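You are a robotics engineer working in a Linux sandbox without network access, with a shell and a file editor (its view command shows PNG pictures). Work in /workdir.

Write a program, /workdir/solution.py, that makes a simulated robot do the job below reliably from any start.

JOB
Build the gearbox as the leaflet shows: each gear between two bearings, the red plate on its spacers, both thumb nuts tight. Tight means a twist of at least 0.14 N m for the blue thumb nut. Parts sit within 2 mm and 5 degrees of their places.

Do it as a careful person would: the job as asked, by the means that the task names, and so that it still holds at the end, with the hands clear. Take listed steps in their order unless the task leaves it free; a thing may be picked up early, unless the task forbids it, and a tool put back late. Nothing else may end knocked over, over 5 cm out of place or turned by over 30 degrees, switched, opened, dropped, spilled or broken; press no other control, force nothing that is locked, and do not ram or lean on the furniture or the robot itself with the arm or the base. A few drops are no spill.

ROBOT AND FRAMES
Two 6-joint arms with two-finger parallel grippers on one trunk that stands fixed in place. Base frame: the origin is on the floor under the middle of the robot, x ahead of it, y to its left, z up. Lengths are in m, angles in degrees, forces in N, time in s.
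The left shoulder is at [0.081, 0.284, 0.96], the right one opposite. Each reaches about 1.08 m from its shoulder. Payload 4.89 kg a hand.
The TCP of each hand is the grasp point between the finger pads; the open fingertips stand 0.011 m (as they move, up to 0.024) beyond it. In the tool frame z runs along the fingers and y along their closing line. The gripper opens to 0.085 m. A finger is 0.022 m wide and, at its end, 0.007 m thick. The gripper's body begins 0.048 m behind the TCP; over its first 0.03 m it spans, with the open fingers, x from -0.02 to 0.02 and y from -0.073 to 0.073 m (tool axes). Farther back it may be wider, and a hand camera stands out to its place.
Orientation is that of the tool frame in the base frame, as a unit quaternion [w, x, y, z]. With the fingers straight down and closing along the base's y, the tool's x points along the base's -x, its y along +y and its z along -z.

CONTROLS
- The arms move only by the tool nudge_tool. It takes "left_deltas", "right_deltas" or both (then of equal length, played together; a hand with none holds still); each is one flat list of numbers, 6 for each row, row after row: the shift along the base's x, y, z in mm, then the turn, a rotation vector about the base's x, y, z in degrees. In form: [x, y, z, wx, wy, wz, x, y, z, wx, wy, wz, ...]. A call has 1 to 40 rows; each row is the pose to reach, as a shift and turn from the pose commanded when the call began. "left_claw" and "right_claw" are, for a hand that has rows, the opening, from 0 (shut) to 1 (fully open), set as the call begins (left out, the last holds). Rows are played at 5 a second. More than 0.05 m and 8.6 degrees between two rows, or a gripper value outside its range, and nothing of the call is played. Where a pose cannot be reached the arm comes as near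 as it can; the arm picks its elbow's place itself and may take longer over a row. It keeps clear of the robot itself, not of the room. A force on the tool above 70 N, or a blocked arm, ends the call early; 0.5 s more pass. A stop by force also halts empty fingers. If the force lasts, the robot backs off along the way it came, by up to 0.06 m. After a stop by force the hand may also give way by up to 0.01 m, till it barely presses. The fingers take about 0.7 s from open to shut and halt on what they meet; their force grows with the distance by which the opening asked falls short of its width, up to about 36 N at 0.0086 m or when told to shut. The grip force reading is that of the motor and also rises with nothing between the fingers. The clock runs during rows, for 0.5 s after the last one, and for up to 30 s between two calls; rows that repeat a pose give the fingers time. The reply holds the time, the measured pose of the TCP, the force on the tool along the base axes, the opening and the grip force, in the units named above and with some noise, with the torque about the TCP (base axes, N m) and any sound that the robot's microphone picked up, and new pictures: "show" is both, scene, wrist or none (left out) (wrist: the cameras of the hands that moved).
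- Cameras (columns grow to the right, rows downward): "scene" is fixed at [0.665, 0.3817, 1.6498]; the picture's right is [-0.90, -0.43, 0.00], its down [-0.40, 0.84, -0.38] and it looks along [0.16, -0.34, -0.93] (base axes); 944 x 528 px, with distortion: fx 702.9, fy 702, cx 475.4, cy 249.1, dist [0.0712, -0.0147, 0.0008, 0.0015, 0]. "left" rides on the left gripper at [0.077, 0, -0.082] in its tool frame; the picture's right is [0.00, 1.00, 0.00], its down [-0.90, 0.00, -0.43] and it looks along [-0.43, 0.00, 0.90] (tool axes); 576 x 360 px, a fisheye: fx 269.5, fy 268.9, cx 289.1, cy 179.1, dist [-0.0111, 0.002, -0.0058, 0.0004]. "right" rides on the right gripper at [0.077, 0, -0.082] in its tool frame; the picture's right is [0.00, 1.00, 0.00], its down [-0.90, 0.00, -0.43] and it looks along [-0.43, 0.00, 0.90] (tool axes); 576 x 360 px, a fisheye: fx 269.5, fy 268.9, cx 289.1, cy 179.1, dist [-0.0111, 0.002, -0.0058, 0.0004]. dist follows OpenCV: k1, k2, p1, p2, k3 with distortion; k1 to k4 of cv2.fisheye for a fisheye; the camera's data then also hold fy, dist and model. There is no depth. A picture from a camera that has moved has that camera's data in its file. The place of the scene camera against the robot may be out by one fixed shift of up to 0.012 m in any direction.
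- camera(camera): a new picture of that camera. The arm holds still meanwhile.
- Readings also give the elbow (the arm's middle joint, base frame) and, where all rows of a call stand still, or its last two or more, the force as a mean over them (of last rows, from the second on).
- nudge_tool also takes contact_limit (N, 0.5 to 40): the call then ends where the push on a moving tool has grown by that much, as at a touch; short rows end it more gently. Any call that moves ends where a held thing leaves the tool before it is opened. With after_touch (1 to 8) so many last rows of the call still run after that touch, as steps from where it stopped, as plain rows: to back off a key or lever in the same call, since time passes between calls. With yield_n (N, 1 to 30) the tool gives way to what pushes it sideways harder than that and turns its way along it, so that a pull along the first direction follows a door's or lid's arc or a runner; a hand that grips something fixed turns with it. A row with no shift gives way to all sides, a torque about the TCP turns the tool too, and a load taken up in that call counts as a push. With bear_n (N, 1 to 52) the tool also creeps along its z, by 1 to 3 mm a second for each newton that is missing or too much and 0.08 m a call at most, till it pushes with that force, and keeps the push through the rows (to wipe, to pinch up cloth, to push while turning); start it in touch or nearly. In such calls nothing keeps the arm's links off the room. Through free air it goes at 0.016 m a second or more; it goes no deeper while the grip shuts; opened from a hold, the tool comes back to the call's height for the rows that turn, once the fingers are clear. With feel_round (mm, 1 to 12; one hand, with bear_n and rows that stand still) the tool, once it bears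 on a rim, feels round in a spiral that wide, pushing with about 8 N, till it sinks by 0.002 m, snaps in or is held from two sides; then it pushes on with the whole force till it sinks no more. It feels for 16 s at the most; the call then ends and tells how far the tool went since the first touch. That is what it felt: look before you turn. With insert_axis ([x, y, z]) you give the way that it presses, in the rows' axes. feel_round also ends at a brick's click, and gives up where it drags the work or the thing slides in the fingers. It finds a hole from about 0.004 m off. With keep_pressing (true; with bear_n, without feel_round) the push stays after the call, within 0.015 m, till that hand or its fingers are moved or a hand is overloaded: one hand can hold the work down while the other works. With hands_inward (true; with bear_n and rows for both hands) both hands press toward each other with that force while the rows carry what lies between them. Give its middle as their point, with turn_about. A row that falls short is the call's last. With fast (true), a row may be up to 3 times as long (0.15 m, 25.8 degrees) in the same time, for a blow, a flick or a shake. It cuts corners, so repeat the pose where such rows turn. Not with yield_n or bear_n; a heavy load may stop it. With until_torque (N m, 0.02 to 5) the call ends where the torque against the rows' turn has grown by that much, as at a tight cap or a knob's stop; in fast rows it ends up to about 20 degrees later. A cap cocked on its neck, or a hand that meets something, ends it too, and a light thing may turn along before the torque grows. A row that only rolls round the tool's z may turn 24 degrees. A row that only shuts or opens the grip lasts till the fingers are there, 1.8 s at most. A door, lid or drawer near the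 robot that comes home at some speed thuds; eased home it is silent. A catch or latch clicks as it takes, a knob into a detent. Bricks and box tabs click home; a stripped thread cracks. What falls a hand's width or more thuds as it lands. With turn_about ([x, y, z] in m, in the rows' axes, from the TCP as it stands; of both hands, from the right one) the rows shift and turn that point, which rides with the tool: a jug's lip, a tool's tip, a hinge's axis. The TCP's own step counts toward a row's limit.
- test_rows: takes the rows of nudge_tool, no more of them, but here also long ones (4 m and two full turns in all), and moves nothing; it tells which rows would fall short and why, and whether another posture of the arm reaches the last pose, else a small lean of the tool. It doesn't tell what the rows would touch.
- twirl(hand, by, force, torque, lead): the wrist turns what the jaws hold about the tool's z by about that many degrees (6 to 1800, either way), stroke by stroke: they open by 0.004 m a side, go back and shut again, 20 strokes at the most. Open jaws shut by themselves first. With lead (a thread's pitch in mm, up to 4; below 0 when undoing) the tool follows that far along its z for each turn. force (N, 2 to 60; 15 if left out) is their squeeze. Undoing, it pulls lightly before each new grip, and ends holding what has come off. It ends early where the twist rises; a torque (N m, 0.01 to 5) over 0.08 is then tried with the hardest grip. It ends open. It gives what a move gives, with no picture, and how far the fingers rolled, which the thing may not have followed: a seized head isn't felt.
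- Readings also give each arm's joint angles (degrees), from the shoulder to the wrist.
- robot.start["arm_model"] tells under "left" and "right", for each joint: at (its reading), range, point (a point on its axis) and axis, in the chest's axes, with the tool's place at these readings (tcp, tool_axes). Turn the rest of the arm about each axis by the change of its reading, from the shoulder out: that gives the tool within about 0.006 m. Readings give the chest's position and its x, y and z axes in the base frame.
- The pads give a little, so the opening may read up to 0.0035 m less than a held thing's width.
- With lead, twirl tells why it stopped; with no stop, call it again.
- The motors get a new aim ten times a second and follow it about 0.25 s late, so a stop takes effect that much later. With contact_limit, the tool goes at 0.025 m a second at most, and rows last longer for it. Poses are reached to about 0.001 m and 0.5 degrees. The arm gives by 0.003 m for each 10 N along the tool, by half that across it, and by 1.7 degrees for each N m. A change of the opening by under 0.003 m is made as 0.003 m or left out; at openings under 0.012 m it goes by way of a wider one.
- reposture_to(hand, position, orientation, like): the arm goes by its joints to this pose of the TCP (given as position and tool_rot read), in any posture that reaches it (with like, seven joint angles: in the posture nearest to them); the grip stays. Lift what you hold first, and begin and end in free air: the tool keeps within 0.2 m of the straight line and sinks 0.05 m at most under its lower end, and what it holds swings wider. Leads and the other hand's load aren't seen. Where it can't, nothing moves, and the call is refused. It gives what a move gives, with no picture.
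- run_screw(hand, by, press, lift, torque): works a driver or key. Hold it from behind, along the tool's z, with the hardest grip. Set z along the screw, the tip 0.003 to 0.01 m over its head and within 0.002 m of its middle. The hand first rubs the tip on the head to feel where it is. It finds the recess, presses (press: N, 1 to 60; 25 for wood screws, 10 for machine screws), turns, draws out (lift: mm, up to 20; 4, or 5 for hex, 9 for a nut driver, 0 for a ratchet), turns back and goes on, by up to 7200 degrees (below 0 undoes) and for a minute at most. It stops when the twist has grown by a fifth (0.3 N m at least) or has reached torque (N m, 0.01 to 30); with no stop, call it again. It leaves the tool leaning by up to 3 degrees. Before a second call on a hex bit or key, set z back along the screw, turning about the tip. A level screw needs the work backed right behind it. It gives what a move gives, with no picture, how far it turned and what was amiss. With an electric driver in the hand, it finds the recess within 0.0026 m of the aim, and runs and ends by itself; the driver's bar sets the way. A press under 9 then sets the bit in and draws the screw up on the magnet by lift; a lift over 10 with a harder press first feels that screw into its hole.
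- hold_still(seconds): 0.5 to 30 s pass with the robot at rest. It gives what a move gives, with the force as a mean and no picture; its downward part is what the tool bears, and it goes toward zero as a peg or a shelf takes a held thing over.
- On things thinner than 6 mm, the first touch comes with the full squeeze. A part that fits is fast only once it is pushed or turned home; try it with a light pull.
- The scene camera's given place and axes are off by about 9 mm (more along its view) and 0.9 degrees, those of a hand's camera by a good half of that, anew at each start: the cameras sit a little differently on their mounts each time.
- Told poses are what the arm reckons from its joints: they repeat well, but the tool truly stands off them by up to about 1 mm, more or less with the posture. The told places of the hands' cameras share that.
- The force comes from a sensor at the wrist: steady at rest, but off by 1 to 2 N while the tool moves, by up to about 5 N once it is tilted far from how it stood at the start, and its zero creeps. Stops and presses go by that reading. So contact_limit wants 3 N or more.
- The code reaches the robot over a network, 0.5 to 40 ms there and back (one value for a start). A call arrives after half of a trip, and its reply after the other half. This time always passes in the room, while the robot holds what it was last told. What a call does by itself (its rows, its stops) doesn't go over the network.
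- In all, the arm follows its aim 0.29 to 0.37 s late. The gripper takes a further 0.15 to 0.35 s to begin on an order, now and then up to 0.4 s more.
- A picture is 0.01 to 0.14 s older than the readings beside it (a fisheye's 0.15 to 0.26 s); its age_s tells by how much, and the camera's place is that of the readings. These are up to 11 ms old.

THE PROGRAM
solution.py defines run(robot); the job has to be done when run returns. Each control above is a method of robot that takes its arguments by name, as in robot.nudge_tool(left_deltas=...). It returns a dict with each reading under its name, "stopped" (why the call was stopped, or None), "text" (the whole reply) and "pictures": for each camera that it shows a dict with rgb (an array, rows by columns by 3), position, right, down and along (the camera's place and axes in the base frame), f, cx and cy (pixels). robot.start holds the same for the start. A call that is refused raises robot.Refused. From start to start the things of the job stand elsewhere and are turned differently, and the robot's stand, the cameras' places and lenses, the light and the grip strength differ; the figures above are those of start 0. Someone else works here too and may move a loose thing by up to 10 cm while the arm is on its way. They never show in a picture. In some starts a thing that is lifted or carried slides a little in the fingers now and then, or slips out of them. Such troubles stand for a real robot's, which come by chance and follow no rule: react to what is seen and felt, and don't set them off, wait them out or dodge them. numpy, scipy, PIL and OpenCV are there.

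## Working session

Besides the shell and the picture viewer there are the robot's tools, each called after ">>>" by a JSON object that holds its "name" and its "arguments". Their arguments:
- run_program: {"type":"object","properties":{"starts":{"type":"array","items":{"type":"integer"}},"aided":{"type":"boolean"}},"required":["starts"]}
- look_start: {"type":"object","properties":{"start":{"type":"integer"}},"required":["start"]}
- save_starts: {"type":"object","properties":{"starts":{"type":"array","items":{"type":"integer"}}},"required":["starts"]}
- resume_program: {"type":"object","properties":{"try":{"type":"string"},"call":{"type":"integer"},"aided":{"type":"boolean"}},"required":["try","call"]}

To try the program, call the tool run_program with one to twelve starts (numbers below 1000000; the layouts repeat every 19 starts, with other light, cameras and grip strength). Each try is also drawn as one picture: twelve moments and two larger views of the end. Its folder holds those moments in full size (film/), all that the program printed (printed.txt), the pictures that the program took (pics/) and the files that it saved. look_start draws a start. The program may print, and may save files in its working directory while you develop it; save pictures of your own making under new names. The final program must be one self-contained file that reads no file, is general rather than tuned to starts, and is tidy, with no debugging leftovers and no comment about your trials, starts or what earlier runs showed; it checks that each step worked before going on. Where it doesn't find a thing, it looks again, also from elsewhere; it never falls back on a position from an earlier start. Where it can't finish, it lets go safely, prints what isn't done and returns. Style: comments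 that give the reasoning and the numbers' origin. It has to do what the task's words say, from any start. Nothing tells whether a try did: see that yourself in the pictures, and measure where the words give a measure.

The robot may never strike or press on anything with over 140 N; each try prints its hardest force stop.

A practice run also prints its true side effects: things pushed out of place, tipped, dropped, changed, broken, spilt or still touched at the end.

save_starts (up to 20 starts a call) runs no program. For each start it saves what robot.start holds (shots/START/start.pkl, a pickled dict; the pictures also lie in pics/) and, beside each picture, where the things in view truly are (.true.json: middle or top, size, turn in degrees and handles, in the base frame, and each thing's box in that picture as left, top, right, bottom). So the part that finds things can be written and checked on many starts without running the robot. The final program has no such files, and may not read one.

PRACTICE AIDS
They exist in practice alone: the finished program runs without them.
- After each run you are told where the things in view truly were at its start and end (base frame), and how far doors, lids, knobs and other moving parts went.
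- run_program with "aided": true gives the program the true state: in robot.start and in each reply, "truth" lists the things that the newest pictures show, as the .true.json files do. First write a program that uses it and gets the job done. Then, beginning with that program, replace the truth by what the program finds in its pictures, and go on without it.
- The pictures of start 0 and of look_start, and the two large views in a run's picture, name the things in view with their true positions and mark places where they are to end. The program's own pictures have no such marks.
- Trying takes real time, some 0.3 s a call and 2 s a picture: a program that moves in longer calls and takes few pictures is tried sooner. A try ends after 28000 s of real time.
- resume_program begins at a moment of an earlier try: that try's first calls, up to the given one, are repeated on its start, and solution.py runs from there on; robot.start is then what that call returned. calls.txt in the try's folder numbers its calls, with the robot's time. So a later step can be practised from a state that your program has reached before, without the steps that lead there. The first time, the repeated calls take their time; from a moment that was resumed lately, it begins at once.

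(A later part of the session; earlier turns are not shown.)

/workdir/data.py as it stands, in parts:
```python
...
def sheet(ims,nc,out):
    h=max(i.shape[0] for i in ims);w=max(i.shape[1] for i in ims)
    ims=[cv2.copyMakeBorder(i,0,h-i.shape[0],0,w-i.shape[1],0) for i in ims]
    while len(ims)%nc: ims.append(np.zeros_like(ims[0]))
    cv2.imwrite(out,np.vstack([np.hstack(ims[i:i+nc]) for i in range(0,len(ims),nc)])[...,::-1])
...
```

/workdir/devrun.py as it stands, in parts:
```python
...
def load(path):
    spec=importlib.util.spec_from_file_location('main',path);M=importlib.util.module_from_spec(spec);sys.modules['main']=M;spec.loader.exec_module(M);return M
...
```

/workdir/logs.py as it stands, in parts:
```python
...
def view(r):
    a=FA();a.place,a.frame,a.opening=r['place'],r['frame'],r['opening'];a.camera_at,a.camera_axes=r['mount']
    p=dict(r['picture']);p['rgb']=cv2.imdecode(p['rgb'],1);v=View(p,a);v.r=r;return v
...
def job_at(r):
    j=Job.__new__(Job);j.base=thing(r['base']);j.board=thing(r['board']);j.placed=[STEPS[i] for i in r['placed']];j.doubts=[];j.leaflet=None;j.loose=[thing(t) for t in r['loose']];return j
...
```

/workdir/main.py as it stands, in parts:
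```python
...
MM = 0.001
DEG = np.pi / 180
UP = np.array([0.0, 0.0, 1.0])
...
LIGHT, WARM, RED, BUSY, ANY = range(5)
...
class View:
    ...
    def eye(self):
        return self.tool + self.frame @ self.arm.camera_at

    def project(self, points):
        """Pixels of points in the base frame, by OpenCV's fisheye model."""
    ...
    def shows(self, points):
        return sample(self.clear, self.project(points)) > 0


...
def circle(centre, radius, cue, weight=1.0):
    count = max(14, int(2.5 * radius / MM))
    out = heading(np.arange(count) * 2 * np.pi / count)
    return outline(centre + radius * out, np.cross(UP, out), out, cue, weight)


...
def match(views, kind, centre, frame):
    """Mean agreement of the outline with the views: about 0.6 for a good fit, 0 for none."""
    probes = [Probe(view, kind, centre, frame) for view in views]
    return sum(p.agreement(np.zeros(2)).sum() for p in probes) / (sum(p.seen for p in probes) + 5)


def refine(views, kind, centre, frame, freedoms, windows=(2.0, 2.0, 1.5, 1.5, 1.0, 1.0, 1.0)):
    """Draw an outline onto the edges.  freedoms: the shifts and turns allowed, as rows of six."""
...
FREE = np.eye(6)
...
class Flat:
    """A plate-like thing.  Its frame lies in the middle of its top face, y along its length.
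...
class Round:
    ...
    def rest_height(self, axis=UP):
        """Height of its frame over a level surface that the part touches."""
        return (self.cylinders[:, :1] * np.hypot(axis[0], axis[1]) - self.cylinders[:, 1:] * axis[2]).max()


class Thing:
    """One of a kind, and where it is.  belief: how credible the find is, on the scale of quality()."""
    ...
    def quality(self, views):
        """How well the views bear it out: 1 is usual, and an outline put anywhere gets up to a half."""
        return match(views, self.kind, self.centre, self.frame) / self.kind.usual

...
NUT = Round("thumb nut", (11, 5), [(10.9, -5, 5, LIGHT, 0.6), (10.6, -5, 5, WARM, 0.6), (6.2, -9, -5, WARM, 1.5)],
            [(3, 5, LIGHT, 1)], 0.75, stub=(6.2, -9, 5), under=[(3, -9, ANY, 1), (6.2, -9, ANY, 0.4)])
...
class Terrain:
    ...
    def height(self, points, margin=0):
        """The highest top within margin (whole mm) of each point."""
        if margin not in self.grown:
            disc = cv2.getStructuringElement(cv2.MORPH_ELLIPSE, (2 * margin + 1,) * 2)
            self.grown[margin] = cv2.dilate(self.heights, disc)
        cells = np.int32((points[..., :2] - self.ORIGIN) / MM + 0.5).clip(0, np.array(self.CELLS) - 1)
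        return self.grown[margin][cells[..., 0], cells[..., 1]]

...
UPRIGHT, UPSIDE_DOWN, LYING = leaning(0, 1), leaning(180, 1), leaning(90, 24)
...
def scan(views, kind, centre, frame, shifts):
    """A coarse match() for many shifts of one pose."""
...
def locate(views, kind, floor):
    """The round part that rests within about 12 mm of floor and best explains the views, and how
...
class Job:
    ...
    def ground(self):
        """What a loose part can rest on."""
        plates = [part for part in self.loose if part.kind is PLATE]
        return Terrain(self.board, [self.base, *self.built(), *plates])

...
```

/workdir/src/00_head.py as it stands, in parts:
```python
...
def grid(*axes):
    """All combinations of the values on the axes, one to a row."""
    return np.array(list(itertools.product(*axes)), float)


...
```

```bash
cd /workdir; sed -n 290,540p src/50_job.py; cat devrun.py; cat logs.py; cat mk_nuts.py
```

```text
        for holds, thing in (firm, part), (awkward, part), (awkward, part.squared()):
            for frames in UPRIGHT, LYING[::6]:
                if plan.pick is NOWHERE:
                    rests = self.rests(part.kind, frames, terrain)
                    plan = best_plan(self.arms, terrain, holds, thing, rests, False)
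        return plan

    def rests(self, kind, frames, terrain):
        """Where a part can be put aside.  The red plate goes back on its rails."""
        if kind is PLATE:
            return [Thing(PLATE, self.board.point(mm(-85, 0, 17)), self.base.frame)]
        return [Thing(kind, spot + kind.rest_height(frame[:, 2]) * UP, frame)
                for spot in free_spots(self.arms, terrain, self.board) for frame in frames]

    def choose(self, step):
        """A part for this step and a plan for it, after a survey if none is known.  One that has
        fallen on the base plate comes first, as it is in the way; then the credible and handy ones."""
        if not any(part.kind is step.kind for part in self.loose):
            self.survey()
        plans = [(self.plan(step, part), part) for part in self.loose if part.kind is step.kind]
        if not plans:
            raise Trouble(f"no {step.kind.name} was found")
        return min(plans, key=lambda pair: (
            not pair[1].is_over(self.base, np.zeros(3), mm(40, 95)), pair[1].belief < 0.6,
            not pair[0].final, pair[0].cost))

    def first_stance(self, terrain, holds, thing, spare):
        """An arm and a pose for the first of the holds that can be had, rather with the arm in use."""
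        for hold in holds:
            stances = [best_stance(arm, terrain, hold, thing, [spare]) for arm in self.arms]
            better = int(stances[1].cost + 0.5 < stances[0].cost)
            if stances[better] is not NOWHERE:
                break
        return self.arms[better], stances[better]

    def upright_stance(self, step):
        """An arm and a pose to grip a part on a post, with the hand as upright as it can be."""
        terrain = Terrain(self.board, [self.base, *self.built(but=step)])
        leans = (0,) if step.kind is NUT else (0, -15, -30)  # a nut has to be turned about its axis
        holds = [hold_for(step.kind, lean, *step.grips[0]) for lean in leans]
        arm, stance = self.first_stance(terrain, holds, self.goal(step), 10 * MM)
        if stance is NOWHERE:
            raise Trouble(f"the {step.kind.name}'s place is out of reach")
        return arm, stance

    def dislodge(self, part):
        """Push a part that can't be gripped out of its corner, by a little over half its length:
        along or across the base plate, whichever way is free and lets the shut fingers in behind it."""
        terrain, corners = self.terrain(but=part), np.vstack(part.blocks()) - part.centre
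        holds = [hold_for(SPOT, lean, 0, 0) for lean in (0, -15, -30)]
        for way in *self.base.frame.T[:2], *-self.base.frame.T[:2]:
            push = way * (np.max(-corners @ way) + 16 * MM)
            path = part.centre + np.linspace(0, push)
            gaps = terrain.gap(path[:, None] + 0.8 * corners, 0)  # shrunk, as it may graze things
            behind = Thing(SPOT, part.centre - push + (corners[:, 2].min() + 5 * MM) * UP, np.eye(3))
            arm, stance = self.first_stance(self.terrain(), holds, behind, 0.0)
            if stance is not NOWHERE and gaps.min() > gaps[0] - 2 * MM:
                arm.go(*self.route(arm, stance.place, stance.frame), opening=0)
                arm.ease(stance.place, stance.frame)
                arm.ease(stance.place + push, stance.frame)
                return arm.go((stance.place + push - 5 * MM * way, stance.frame))

    def reach_for(self, arm, stance):
        """Come straight down to the pose and shut the fingers.  Tells whether the part is in them."""
        arm.go(*self.route(arm, stance.place, stance.frame), opening=stance.opening)
        arm.ease(stance.place, stance.frame)
        arm.go((stance.place, stance.frame), opening=0, settle=2)
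        return arm.grips(stance.hold)

    def pick(self, plan, part):
        """Grip a part and ease it off its stand or peg.  What does not come freely is let go again."""
        arm, stance = plan.arm, plan.pick
        if not self.reach_for(arm, stance):
            self.doubts.append(part)
            raise Trouble(f"the fingers did not close on the {part.kind.name}")
        self.underway = True
        arm.ease(stance.place + 15 * MM * UP, stance.frame)
        arm.held = stance.hold
        self.loose.remove(part)

    def check_hold(self, arm, view):
        """Make sure that the part is still as it was gripped.  Pictures of a well held part are
        off by up to 1.3 mm and 8 degrees."""
        kind, expected = arm.held.kind, arm.in_hand()
        if not arm.grips(arm.held):
            raise Trouble(f"the {kind.name} slipped out of the fingers")
        seen = locate_held(view, expected)
        shift, swing = seen.centre - expected.centre, turn_between(seen.frame, expected.frame)
        if seen.quality([view]) > 0.45 and (np.linalg.norm(shift) > 2 * MM or np.linalg.norm(swing) > 11 * DEG):
            arm.held = Thing(kind, (seen.centre - arm.place) @ arm.frame, arm.frame.T @ seen.frame)
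            raise Trouble(f"the {kind.name} slid in the fingers")

    def fit(self, plan, step):
        """Take the held part to its place and let it down until it is felt to be home."""
        arm, put = plan.arm, plan.put
        view = arm.look(*self.route(arm, put.place, put.frame))
        self.check_hold(arm, view)
        if step.kind is not PLATE:  # which hides the base plate
            self.track_base(arm, view)
        frame = self.base.frame @ plan.goal.frame.T @ put.frame
        home = self.goal(step).centre - frame @ arm.held.centre
        if np.linalg.norm((home - arm.place)[:2]) > 4 * MM:
            arm.go(*self.route(arm, home, frame))
        for x, y in PECKS:
            place = home + (x * np.cross(frame[:, 1], UP) + y * frame[:, 1]) * MM
            arm.ease(place + (step.engage + 4) * MM * UP, frame)
            short = arm.feel(place, frame)
            if short < -4 * MM or not arm.grips(arm.held):
                break
            if short < max(step.slack * MM, put.early + 1.2 * MM):
                return self.release(arm, put.opening)
        raise Trouble(f"the {step.kind.name} did not go in")

    def set_down(self, arm, put, rest):
        arm.go(*self.route(arm, put.place, put.frame))
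        arm.feel(put.place, put.frame)
        self.loose.append(rest)
        self.release(arm, put.opening)

    def put_aside(self, arm):
        """Stand the held part on a free spot; or, if that can't be done, lay it down as it hangs."""
        terrain = self.terrain()
        put, rest = min(((best_stance(arm, terrain, arm.held, rest, mm(7), mm(0, 2, 5, 12)), rest)
                         for rest in self.rests(arm.held.kind, UPRIGHT, terrain)), key=lambda pair: pair[0].cost)
        if put is NOWHERE:
            place = rest.centre - arm.frame @ arm.held.centre
            put = Stance(0, arm.held, place, arm.frame, arm.opening + 7 * MM, 0)
        self.set_down(arm, put, rest)

    def recover(self):
        """Empty the hand and raise it."""
        arm = self.arms[0]
        if arm.held:
            arm.grip(0)
            if arm.grips(arm.held):
                self.lift(arm, step=5 * MM)
                return self.put_aside(arm)
        self.release(arm, arm.opening + 7 * MM)

    def persist(self, action):
        """Do something; after trouble start it again, trusting nothing that was seen before."""
        for attempt in range(PATIENCE):
            try:
                if attempt:
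                    self.recover()
                    self.loose = []
                return action()
            except Trouble as trouble:
                print("trouble:", trouble)
                self.troubles += 1
                if self.troubles > 3 * PATIENCE:
                    break
        raise Trouble("it failed too often")

    # ------------------------------------------------------------ the steps

    def place(self, step):
        """Fetch a part and fit it, with new grips on the way if need be."""
        if self.underway:  # the last try may have shifted the base plate, or dropped the part home
            if step.kind is not PLATE:
                self.resight(self.arms[0], DOWN)
            if self.is_home(step):
                self.underway = False
                return self.placed.append(step)
        for _ in range(4):
            plan, part = self.choose(step)
            if step.kind is PLATE:
                self.resight(plan.arm, plan.put.frame)
            seen = self.inspect(plan.arm, part, yaw_and_swing(plan.pick.frame)[0])
            self.loose[self.loose.index(part)] = seen
            plan = self.plan(step, seen)
            if plan.pick is NOWHERE:
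                self.doubts.append(seen)
                self.dislodge(seen)
                raise Trouble(f"the {step.kind.name} could not be gripped as it lay")
            self.pick(plan, seen)
            if plan.final:
                break
            self.set_down(plan.arm, plan.put, plan.goal)
        else:
            raise Trouble(f"no grip takes the {step.kind.name} to its place")
        self.fit(plan, step)
        self.placed.append(step)
        if step.kind is not NUT and not self.is_home(step):  # a nut is felt for when it is tightened
            self.placed.remove(step)
            raise Trouble(f"the {step.kind.name} is not in its place")
        self.underway = False

    def grip_nut(self, step):
        """Grip a nut on its post with the hand upright.  Returns the arm, and how far the nut
        still is from the plate, which the shut fingers first feel on its top."""
        arm, stance = self.upright_stance(step)
        offset = stance.place - self.goal(step).centre
        self.resight(arm, stance.frame)
        # The fingers drag the loose gearbox onto their axis, so they aim towards where it first stood.
        centre = self.goal(step).centre
        centre += np.clip(self.first_base.point(mm(0, step.y, step.z)) - centre, -1.5 * MM, 1.5 * MM)
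        top = centre + (NUT.half + tip_reach(0)) * UP
        arm.go(*self.route(arm, top, stance.frame), opening=0)
        rise = arm.feel(top, stance.frame)
        self.lift(arm)
        if not self.reach_for(arm, stance._replace(place=centre + offset + rise * UP)):
            self.placed.remove(step)
            raise Trouble("the thumb nut is not on its post")
        return arm, THREAD + rise

    def tighten(self, step):
        """Screw a nut down.  It counts as tight when it is felt to be on the plate and then
        stands the twist once more."""
        stiff = False
        for _ in range(4):
            arm, left = self.grip_nut(step)
            down, twist = left < 1.5 * MM, float(np.interp(arm.squeeze, *TWISTS))
            if stiff and not down:  # it jammed on its way: back it off by a turn
                arm.screw(-1, PITCH)
            stiff = arm.screw(max(left / PITCH, 0) + 0.2, PITCH, torque=twist)
            self.lift(arm)
            if down and stiff:
                return self.tightened.append(step)
        raise Trouble("the thumb nut did not screw down")

    def undone(self):
        """What is left to do, in order: a method and its step."""
        return ([(self.place, step) for step in STEPS if step not in self.placed]
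                + [(self.tighten, step) for step in STEPS if step.kind is NUT and step not in self.tightened])

    def advance(self):
        method, step = self.undone()[0]
        method(step)


def run(robot):
    job = Job(robot)
    try:
        job.prepare()
        while job.undone():
            job.persist(job.advance)
    except Trouble as trouble:
        print("giving up:", trouble)
    try:
        if job.undone() and job.base:
            job.recover()
        job.park(job.arms[0])
    except Trouble as trouble:
        print("the hand could not be taken clear:", trouble)
    undone = [f"{method.__name__} {step.kind.name}" for method, step in job.undone()]
    print("not done: " + ", ".join(undone) if undone else "the gearbox is built")
"""dev wrapper: logs views and events around main.Job"""
import sys,pickle,time,inspect,numpy as np,cv2,importlib.util,os,shutil
def load(path):
    spec=importlib.util.spec_from_file_location('main',path);M=importlib.util.module_from_spec(spec);sys.modules['main']=M;spec.loader.exec_module(M);return M
def T3(t): return (t.kind.name,t.centre.copy(),t.frame.copy())
class Stop(Exception): pass
def wrap(M,robot,stop_after=None,patience=12,drop=0,tmax=2400,until=None,only=None,resume=None):
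    np.set_printoptions(suppress=True,linewidth=200)
    M.PATIENCE=patience;MM=M.MM;DEG=M.DEG;log=open('log.pkl','wb');ev=open('events.txt','w');S=dict(n=0,job=None,truth={})
    def E(*a):
        t=S['job'].arms[0].reply['t'] if S['job'] else 0
        if t>tmax and a[0]!='PRINT': raise Stop
        print('%d %.0f'%(S['n'],t),*a,file=ev,flush=True)
    oc=M.Arm._call
    def _call(self,control,**o):
        r=oc(self,control,**o);S['n']+=1
        ex=[l for l in self.reply['text'].split('\n') if not l.startswith(('t:','left','right','chest','stops so far')) and 'changed by as much' not in l]
        if ex or 'hand' in o: E('  call',self.name,[x[:160] for x in ex],np.round(self.place,4),self.reply[self.name+'_wrist_torque'] if 'hand' in o else '')
        return r
    M.Arm._call=_call
    ol=M.Arm.look
    def look(self,*a,**k):
        v=ol(self,*a,**k);j=S['job'];pic=dict(self.reply['pictures'][self.name]);pic['rgb']=cv2.imencode('.png',pic['rgb'])[1]
        tag=[f.function for f in inspect.stack(0) if f.function in('prepare','calibrate','survey','inspect','fit','is_home','tighten','place','set_down','track_base','resight')][0]
        v.n=S['n']
        pickle.dump(dict(n=S['n'],tag=tag,hand=self.name,picture=pic,place=self.place.copy(),frame=self.frame.copy(),opening=self.opening,offset=self.offset.copy(),
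            mount=(self.camera_at,self.camera_axes),held=self.held and T3(self.held),base=j.base and T3(j.base),board=j.board and T3(j.board),placed=[M.STEPS.index(s) for s in j.placed],
            loose=[T3(t) for t in j.loose],truth=self.reply.get('truth')),log);log.flush()
        return v
    M.Arm.look=look
    def err(th,reply):
        T=[t for t in reply.get('truth') or [] if t['name'].split()[-1]==th.kind.name.split()[-1] or th.kind.name=='spacer' and 'spacer' in t['name']]
        if not T: return ''
        t=min(T,key=lambda t:np.linalg.norm(t['centre']-th.centre));return 'err %s tilt %s'%(np.round((th.centre-t['centre'])/MM,1),t['tilt'])
    def hook(cls,name,after):
        o=getattr(cls,name)
        def f(self,*a,**k):
            r=o(self,*a,**k);x=after(self,r,*a,**k);return r if x is None else x
        setattr(cls,name,f)
    oi=M.Job.__init__
    def init(self,r):
        S['job']=self
        if not resume: return oi(self,r)
        now=r.start;r.start=pickle.load(open('/workdir/shots/1/start.pkl','rb'));oi(self,r);r.start=now
        f=open('/workdir/runs/%s/log.pkl'%resume[0],'rb');recs=[]
        while True:
            try: recs.append(pickle.load(f))
            except Exception: break
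        recs=[x for x in recs if x['n']<=resume[1]];last=recs[-1]
        for a in self.arms:
            x=[x for x in recs if x['hand']==a.name][-1];a.camera_at,a.camera_axes=x['mount'];a.offset=x['offset'];a._read(now)
        if last['hand']!=self.arms[0].name: self.arms.reverse()
        self.board=M.Thing(M.BOARD,*last['board'][1:]);self.base=self.first_base=M.Thing(M.BASE,*last['base'][1:]);self.placed=[M.STEPS[i] for i in last['placed']]
        self.prepare=lambda:None
    M.Job.__init__=init
    hook(M.Job,'calibrate',lambda s,r,arm:E('cal',arm.name,np.round(r.centre/MM,2),'yaw %.2f'%(M.yaw_of(r.frame)/DEG),np.round(arm.camera_at/MM,1)))
    def sv(s,r):
        E('survey','; '.join('%s %s %.0f'%(''.join(w[0] for w in t.kind.name.split()),np.round(t.centre/MM).astype(int),M.tilt_of(t.frame)/DEG) for t in s.loose))
        if stop_after=='survey': raise Stop
    hook(M.Job,'survey',sv)
    hook(M.Job,'inspect',lambda s,r,arm,part,yaw:E('inspect',arm.name,r.kind.name,np.round(r.centre/MM,1),'tilt %.1f'%(M.tilt_of(r.frame)/DEG),'moved',np.round((r.centre-part.centre)/MM,1),err(r,arm.reply)))
    hook(M.Job,'pick',lambda s,r,plan,part:E('pick',plan.arm.name,'grip %.0f'%plan.arm.reply[plan.arm.name+'_grip_force'],'lean %.0f'%(np.arcsin(np.clip(plan.pick.hold.frame[0,2],-1,1))/DEG),'cost %.1f'%plan.cost,plan.final,'gap',plan.arm.opening))
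    hook(M.Arm,'feel',lambda s,r,place,frame:E(' feel %.1f'%(r/MM),'lat',np.round((s.place-place)[:2]/MM,1),s.reply[s.name+'_ft_force'],'' if s.reply['stopped'] else 'NO TOUCH'))
    olh=M.locate_held
    def lh(view,part):
        r=olh(view,part);E(' held',np.round((r.centre-part.centre)@view.frame/MM,1),'%.1f'%(M.turn_between(part.frame,r.frame)@view.frame[:,1]/DEG),'q %.2f/%.2f'%(r.quality([view]),part.quality([view])),err(part,view.arm.reply));return r
    M.locate_held=lh
    ot=M.Job.track_base
    def tb(s,arm,view):
        b=s.base;r=ot(s,arm,view);E(' base',np.round((s.base.centre-b.centre)[:2]/MM,2),np.round(s.base.centre[:2]/MM,2),'yaw %.2f'%(M.yaw_of(s.base.frame)/DEG),'LOST' if s.base is b else '');return r
    M.Job.track_base=tb
    def ih(s,r,step):
        E('home',step.kind.name,step.y,step.z,r,err(s.goal(step),s.arms[0].reply))
    hook(M.Job,'is_home',ih)
    rng=np.random.default_rng(0 if resume else int(robot.start['pictures']['right']['rgb'].sum()))
    of=M.Job.fit
    def fit(s,plan,step):
        if rng.random()<drop and (only is None or step.kind.name in only):
            arm=plan.arm;poses=[];last=(arm.place,arm.frame)
            for stop in s.route(arm,plan.put.place,plan.put.frame): poses+=[last]*bool(poses)+arm.leg(last,stop,.045);last=stop
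            poses+=[last];k=rng.integers(min(2,len(poses)-1),len(poses))
            arm.go(*s.route(arm,*poses[k]));E('LETGO',step.kind.name,np.round(arm.in_hand().centre/MM))
            arm.move(poses[min(k+3,len(poses)-1)],opening=arm.opening+.008,settle=2)
            raise M.Trouble('let go on purpose')
        return of(s,plan,step)
    M.Job.fit=fit
    oa=M.Job.advance
    def adv(s):
        if until and len(s.placed)>=until: raise Stop
        return oa(s)
    M.Job.advance=adv
    M.print=lambda *a:(E('PRINT',*a),print('[%d]'%S['n'],*a))
    t0=time.time()
    try: M.run(robot)
    except Stop: pass
    print('real %.0f s, sim %.0f s'%(time.time()-t0,S['job'].arms[0].reply['t']))
import pickle,glob,json,numpy as np,cv2
import main as M
from main import *
from data import sheet,draw,kind_of
KINDS={k.name:k for k in(SMALL_BEARING,LARGE_BEARING,SMALL_GEAR,MEDIUM_GEAR,LARGE_GEAR,SPACER,NUT,PLATE,BASE,BOARD)}
def records(d):
    f=open(glob.glob(f'/workdir/runs/{d}')[0]+'/log.pkl','rb')
    while True:
        try: yield pickle.load(f)
        except Exception: return
class FA: pass
def view(r):
    a=FA();a.place,a.frame,a.opening=r['place'],r['frame'],r['opening'];a.camera_at,a.camera_axes=r['mount']
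    p=dict(r['picture']);p['rgb']=cv2.imdecode(p['rgb'],1);v=View(p,a);v.r=r;return v
def thing(t): return Thing(KINDS[t[0]],t[1],t[2])
def job_at(r):
    j=Job.__new__(Job);j.base=thing(r['base']);j.board=thing(r['board']);j.placed=[STEPS[i] for i in r['placed']];j.doubts=[];j.leaflet=None;j.loose=[thing(t) for t in r['loose']];return j
def first_survey(d):
    out=[]
    for r in records(d):
        if r['tag']=='survey': out.append(r)
        elif out: break
    return out[:12]
def truth_of(rs):
    T={}
    for r in rs:
        for t in r['truth'] or []: T[(t['name'],tuple(t['centre']))]=t
    return list(T.values())
def start_truth(d):
    k=int(d.split('start')[1])%19;T={}
    for f in glob.glob(f'/workdir/shots/{k}/pics/*.true.json'):
        for t in json.load(open(f))['things']: T[(t['name'],tuple(t['centre']))]=t
    return list(T.values())
# inspect view pairs of nuts with truth
from logs import *
import sys
out=[]
for d in sorted(sum((glob.glob(f'runs/{p}_start*') for p in sys.argv[1:]),[])):
    d=d[5:];ev=open(f'runs/{d}/events.txt').read()
    if 'inspect' not in ev or 'thumb nut' not in ev: continue
    prev=None;sv=[]
    for r in records(d):
        if len(r['placed'])<12: continue
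        if r['tag']=='inspect' and prev and prev['tag']=='inspect':
            eye=r['place']+r['frame']@r['mount'][0];aim=eye+r['frame']@np.array([-np.sin(25*DEG),0,np.cos(25*DEG)])*.17
            T=[t for t in r['truth'] or [] if 'nut' in t['name']]
            if T:
                t=min(T,key=lambda t:np.linalg.norm((t['centre']-aim)[:2]))
                if np.linalg.norm((t['centre']-aim)[:2])<.03: out.append((d,prev,r,t))
        prev=r
print([(d,r['n'],t['tilt']) for d,_,r,t in out if t['tilt']>3],len(out));pickle.dump(out,open('nuts.pkl','wb'))
```

```bash
cd /workdir; export OMP_NUM_THREADS=1 OPENBLAS_NUM_THREADS=1; cat data.py | head -60; cat > t_nuts.py <<'EOF'
from logs import *
import sys
D=pickle.load(open('nuts.pkl','rb'))
print(D[0][3])
for d,a,b,t in D:
    if t['tilt']<3 and len(sys.argv)<2: continue
    views=[view(a),view(b)]
    c=np.array(t['centre']);j=job_at(b)
    floor=c-7*MM*UP
    out=[]
    for frames in UPRIGHT,UPSIDE_DOWN:
        fr=frames[0];centre=floor+NUT.rest_height(fr[:,2])*UP
        shifts = MM * grid(range(-12, 13, 2), range(-12, 13, 2), (-8, -4, 0, 4, 8))
        s=scan(views,NUT,centre,fr,shifts)
        p=Thing(NUT,*refine(views,NUT,centre+shifts[s.argmax()],fr,FREE[:3]))
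        out.append('%.2f hover %5.1f'%(p.quality(views),(p.floor()[2]-j.ground().height(p.centre))/MM))
    p,q=locate(views,NUT,floor)
    print(d,b['n'],'tilt',t['tilt'],np.round(c,3),out,'-> tilt %.0f q %.2f'%(np.arccos(p.frame[2,2])/DEG,q))
EOF
python t_nuts.py
```

```text
import pickle,glob,numpy as np,cv2
def logfile(k):
    return [f for r in('008','009','010') for f in glob.glob(f'/workdir/runs/{r}_start{k}/log.pkl')][0]
def get(k): return pickle.load(open(logfile(k),'rb'))
class FA: pass
def views(k,M,mounts=None):
    """dataset as Views; mounts: {hand:(at,axes)}"""
    T,b,L=get(k);arms={};out=[]
    for r in L:
        h=r['hand'];p=r['picture']
        if h not in arms:
            a=arms[h]=FA();a.name=h
            u,_,vt=np.linalg.svd(r['frame'].T@np.array([p['right'],p['down'],p['along']]).T)
            a.camera_axes=u@vt;a.camera_at=r['frame'].T@(p['position']-r['place'])
            if mounts: a.camera_at,a.camera_axes=mounts[h]
        a=arms[h];a.place,a.frame,a.opening=r['place'],r['frame'],r['opening']
        v=M.View(p,a);v.tag=r['tag'];v.hand=h;out.append(v)
    return T,b,out,arms
def sheet(ims,nc,out):
    h=max(i.shape[0] for i in ims);w=max(i.shape[1] for i in ims)
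    ims=[cv2.copyMakeBorder(i,0,h-i.shape[0],0,w-i.shape[1],0) for i in ims]
    while len(ims)%nc: ims.append(np.zeros_like(ims[0]))
    cv2.imwrite(out,np.vstack([np.hstack(ims[i:i+nc]) for i in range(0,len(ims),nc)])[...,::-1])
def kind_of(M,name):
    return {'small sealed bearing':M.SMALL_BEARING,'large sealed bearing':M.LARGE_BEARING,'small gear':M.SMALL_GEAR,'medium gear':M.MEDIUM_GEAR,'large gear':M.LARGE_GEAR,'spacer sleeve':M.SPACER,'blue thumb nut':M.NUT}.get(name)
def draw(M,v,kind,c,f,half=45,size=200):
    p=M.Probe(v,kind,c,f);u=v.project(c)
    im=cv2.getRectSubPix(v.rgb,(2*half,2*half),(float(u[0]),float(u[1])));s=size/2/half
    im=np.uint8(255*(cv2.resize(im,(size,size),interpolation=cv2.INTER_CUBIC)/255.)**0.7)
    for q,a in zip(p.pixels,p.agreement(np.zeros(2))):
        x,y=(q-u+half)*s-0.5
        cv2.circle(im,(int(x*16),int(y*16)),14,(0,255,0) if a>0.25 else (255,0,0),-1,cv2.LINE_AA,4)
    return im
{'name': 'blue thumb nut', 'centre': [0.941, 0.104, 0.755], 'size': [0.022, 0.022, 0.014], 'yaw': 106.0, 'tilt': 0, 'foot_top_z': [0.748, 0.762]}
027_start11 452 tilt 180 [0.947 0.073 0.755] ['0.81 hover  -3.9', '0.90 hover  -1.1'] -> tilt 180 q 0.90
027_start11 463 tilt 90 [0.741 0.045 0.759] ['0.62 hover  -7.2', '0.50 hover  -4.7'] -> tilt 90 q 0.81
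027_start11 464 tilt 90 [0.741 0.045 0.759] ['0.51 hover   5.7', '0.46 hover   5.5'] -> tilt 90 q 0.79
027_start11 496 tilt 43 [0.758 0.052 0.757] ['0.58 hover   2.6', '0.49 hover   3.7'] -> tilt 43 q 0.94
027_start8 767 tilt 151 [0.727 0.099 0.759] ['0.65 hover  -0.2', '0.56 hover   4.0'] -> tilt 150 q 0.91
027_start8 810 tilt 90 [0.689 0.038 0.759] ['0.53 hover   3.0', '0.49 hover   5.3'] -> tilt 90 q 0.77
027_start8 867 tilt 180 [ 0.749 -0.013  0.755] ['0.88 hover  -3.0', '0.89 hover  -0.7'] -> tilt 0 q 0.88
027_start8 897 tilt 180 [ 0.827 -0.026  0.8  ] ['0.47 hover -15.0', '0.58 hover -11.5'] -> tilt 180 q 0.58
037_start16 570 tilt 180 [0.87  0.046 0.755] ['0.65 hover  -2.3', '0.65 hover   0.7'] -> tilt 0 q 0.65
037_start16 582 tilt 180 [ 0.69  -0.119  0.755] ['0.79 hover  -5.1', '0.86 hover  -0.5'] -> tilt 18 q 0.93
037_start16 583 tilt 180 [ 0.69  -0.119  0.755] ['0.84 hover  -3.1', '0.85 hover  -0.3'] -> tilt 0 q 0.84
037_start21 397 tilt 180 [0.927 0.105 0.755] ['0.70 hover  -2.6', '0.72 hover  -0.3'] -> tilt 0 q 0.70
037_start21 432 tilt 180 [0.739 0.053 0.755] ['0.93 hover  -2.8', '0.83 hover   0.2'] -> tilt 0 q 0.93
037_start21 509 tilt 180 [0.875 0.126 0.8  ] ['0.47 hover -15.5', '0.47 hover -12.0'] -> tilt 90 q 0.56
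037_start21 522 tilt 180 [0.739 0.042 0.755] ['0.44 hover  -3.3', '0.46 hover  -2.8'] -> tilt 0 q 0.44
037_start21 523 tilt 180 [0.739 0.042 0.755] ['0.91 hover  -2.6', '0.90 hover  -0.0'] -> tilt 0 q 0.91
037_start21 558 tilt 180 [0.741 0.041 0.755] ['0.94 hover  -2.6', '0.88 hover   0.0'] -> tilt 0 q 0.94
037_start21 593 tilt 180 [0.743 0.042 0.755] ['0.90 hover  -3.7', '0.80 hover  -0.7'] -> tilt 0 q 0.90
037_start21 624 tilt 180 [0.875 0.126 0.8  ] ['0.48 hover -16.1', '0.49 hover -12.4'] -> tilt 90 q 0.58
037_start21 638 tilt 180 [0.737 0.052 0.755] ['0.45 hover  -4.0', '0.38 hover  -3.9'] -> tilt 0 q 0.45
037_start21 639 tilt 180 [0.737 0.052 0.755] ['0.91 hover  -3.1', '0.85 hover   0.1'] -> tilt 0 q 0.91
037_start21 672 tilt 180 [0.748 0.056 0.755] ['0.93 hover  -3.2', '0.83 hover  -0.4'] -> tilt 0 q 0.93
037_start21 703 tilt 180 [0.82  0.096 0.755] ['0.87 hover  -3.1', '0.86 hover  -0.6'] -> tilt 0 q 0.87
037_start21 738 tilt 180 [0.739 0.043 0.755] ['0.95 hover  -3.5', '0.85 hover  -0.4'] -> tilt 0 q 0.95
```

```bash
cd /workdir; export OMP_NUM_THREADS=1 OPENBLAS_NUM_THREADS=1; cat > t_tmp.py <<'EOF'
from logs import *
D=pickle.load(open('nuts.pkl','rb'))
ims=[]
def crop(v,c,half=32,size=192):
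    u=v.project(c);im=cv2.getRectSubPix(v.rgb,(2*half,2*half),(float(u[0]),float(u[1])))
    return np.uint8(255*(cv2.resize(im,(size,size),interpolation=cv2.INTER_CUBIC)/255.)**0.6)
sel=[x for x in D if x[3]['tilt']==180 and x[3]['centre'][2]<.78][:12]+[x for x in D if x[3]['tilt']==0][::9][:8]
for d,a,b,t in sel:
    for r in a,b: ims.append(crop(view(r),np.array(t['centre'])))
sheet(ims,8,'v/nuts.png')
EOF
python t_tmp.py; python t_nuts.py all | awk '$4==0' | cut -c1-140 | sed 's/\[[^]]*\]//' | head -100 | awk '{print $6,$7,$8,$9,$10,$11,$12,$13,$14,$15,$16}' | column -c 200
```

```text
bash: column: command not found
```

View /workdir/v/nuts.png

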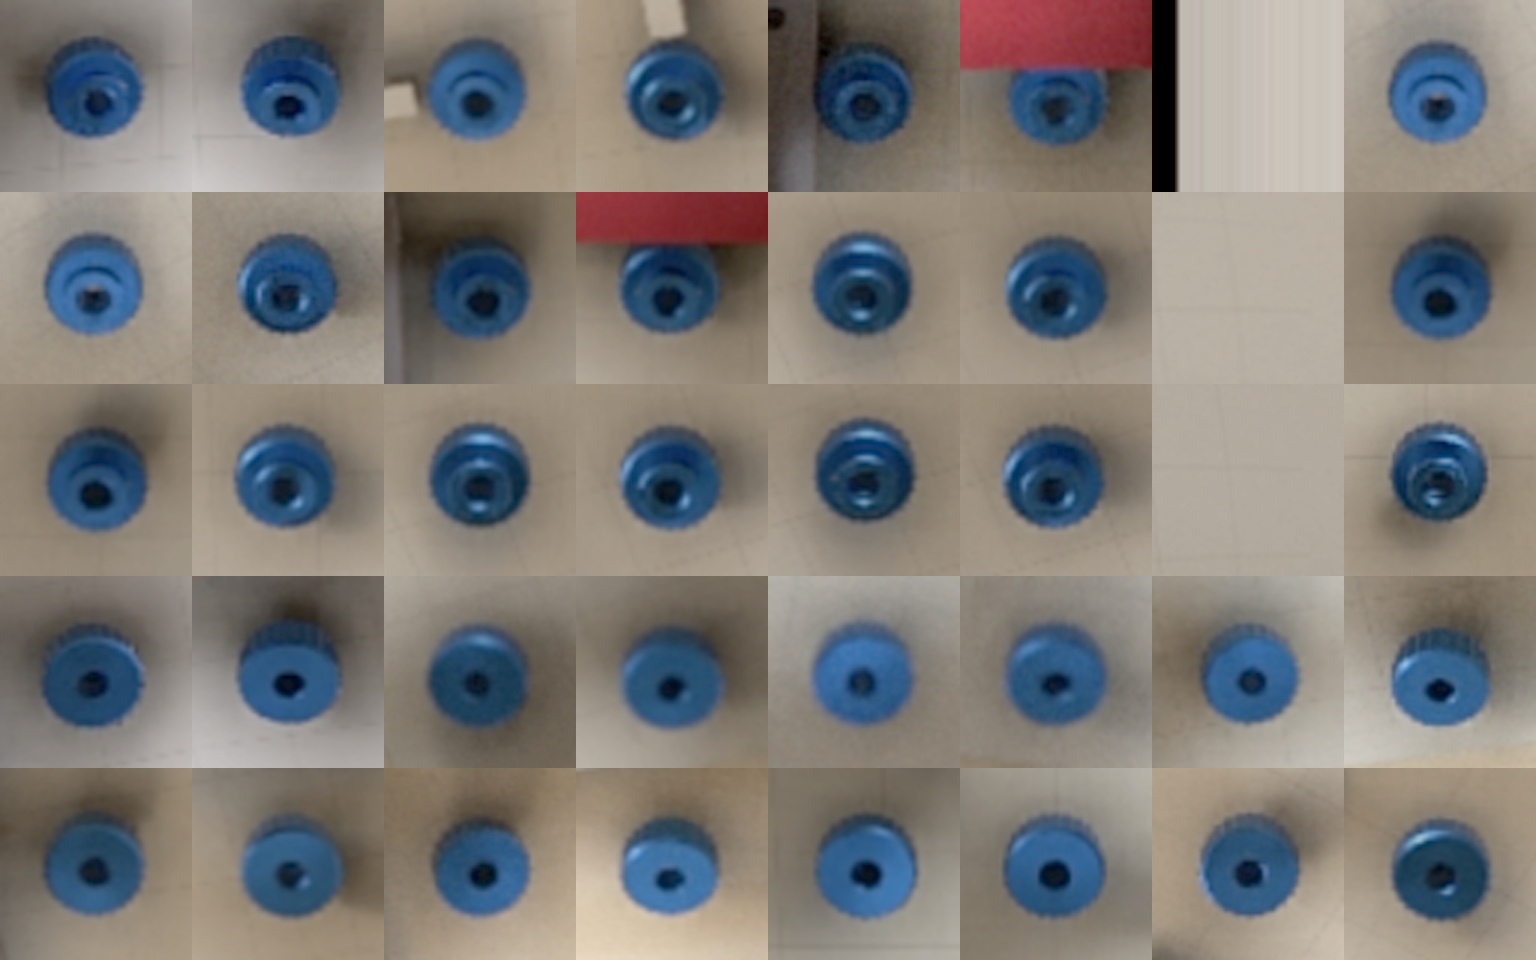

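```bash
cd /workdir; export OMP_NUM_THREADS=1 OPENBLAS_NUM_THREADS=1; cat > t_nuts2.py <<'EOF'
from logs import *
import sys
D=pickle.load(open('nuts.pkl','rb'))
rows=[]
for d,a,b,t in D:
    if t['tilt'] not in (0,180) or t['centre'][2]>.78: continue
    views=[view(a),view(b)]
    c=np.array(t['centre']);j=job_at(b)
    if not all(v.shows(c) for v in views): continue
    floor=c-7*MM*UP
    out=[]
    for frames in UPRIGHT,UPSIDE_DOWN:
        fr=frames[0];centre=floor+NUT.rest_height(fr[:,2])*UP
        shifts = MM * grid(range(-12, 13, 2), range(-12, 13, 2), (-8, -4, 0, 4, 8))
        s=scan(views,NUT,centre,fr,shifts)
        p=Thing(NUT,*refine(views,NUT,centre+shifts[s.argmax()],fr,FREE[:3]))
        out+=[p.quality(views),(p.floor()[2]-j.ground().height(p.centre))/MM]
    top=p.centre+9*MM*UP
    ring=Flat('r',[circle(np.zeros(3),6.0*MM,ANY)])
    out.append(match(views,ring,top,np.eye(3)))
    rows.append([t['tilt'],*out]);print(d,b['n'],t['tilt'],np.round(out,2))
R=np.array(rows);np.set_printoptions(suppress=True,precision=2)
for k in 0,180:
    r=R[R[:,0]==k];print(k,len(r));print(np.percentile(r[:,1:],[0,5,50,95,100],axis=0))
EOF
python t_nuts2.py | tail -40
```

```text
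037_start16 616 0 [0.98 0.18 0.65 3.83 0.01]
037_start17 356 0 [ 0.96 -0.25  0.69  2.86  0.04]
037_start17 367 0 [ 0.97 -0.2   0.65  2.97 -0.  ]
037_start18 307 0 [ 0.88 -0.64  0.61  2.    0.03]
037_start18 320 0 [ 0.98 -0.89  0.67  2.18  0.03]
037_start19 453 0 [ 1.   -0.23  0.64  2.87  0.04]
037_start19 464 0 [ 1.06 -0.15  0.67  3.38  0.12]
037_start19 484 0 [ 1.06 -0.54  0.71  2.74  0.03]
037_start20 420 0 [0.92 0.11 0.63 3.7  0.01]
037_start20 433 0 [ 1.02 -0.46  0.71  2.96  0.04]
037_start21 354 0 [ 1.   -0.25  0.71  3.05  0.06]
037_start21 385 0 [ 1.06 -0.28  0.68  3.4   0.12]
037_start21 397 180 [ 0.7  -2.59  0.72 -0.34  0.12]
037_start21 432 180 [ 0.93 -2.85  0.83  0.2   0.17]
037_start21 522 180 [ 0.44 -3.26  0.46 -2.79  0.09]
037_start21 523 180 [ 0.91 -2.64  0.9  -0.03  0.14]
037_start21 558 180 [ 0.94 -2.58  0.88  0.04  0.18]
037_start21 593 180 [ 0.9  -3.71  0.8  -0.67  0.09]
037_start21 638 180 [ 0.45 -3.97  0.38 -3.89  0.12]
037_start21 639 180 [ 0.91 -3.05  0.85  0.08  0.19]
037_start21 672 180 [ 0.93 -3.16  0.83 -0.43  0.09]
037_start21 703 180 [ 0.87 -3.14  0.86 -0.57  0.19]
037_start21 738 180 [ 0.95 -3.5   0.85 -0.41  0.18]
037_start8 360 0 [ 0.99  0.23  0.72  2.81 -0.06]
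037_start8 403 0 [1.02 0.25 0.67 3.57 0.07]
037_start9 259 0 [ 1.   -0.55  0.71  2.45  0.02]
037_start9 290 0 [ 0.96 -0.53  0.75  2.51 -0.01]
037_start9 302 0 [ 1.   -0.89  0.74  2.36  0.03]
0 88
[[ 0.87 -1.32  0.61  1.5  -0.06]
 [ 0.91 -1.04  0.63  1.95 -0.04]
 [ 1.   -0.22  0.69  2.89  0.03]
 [ 1.06  0.47  0.74  3.73  0.13]
 [ 1.07  1.14  0.78  4.5   0.15]]
180 15
[[ 0.44 -3.97  0.38 -3.89  0.09]
 [ 0.45 -3.9   0.43 -3.12  0.09]
 [ 0.88 -3.13  0.85 -0.41  0.17]
 [ 0.94 -2.5   0.9   0.36  0.22]
 [ 0.95 -2.3   0.9   0.74  0.28]]
```

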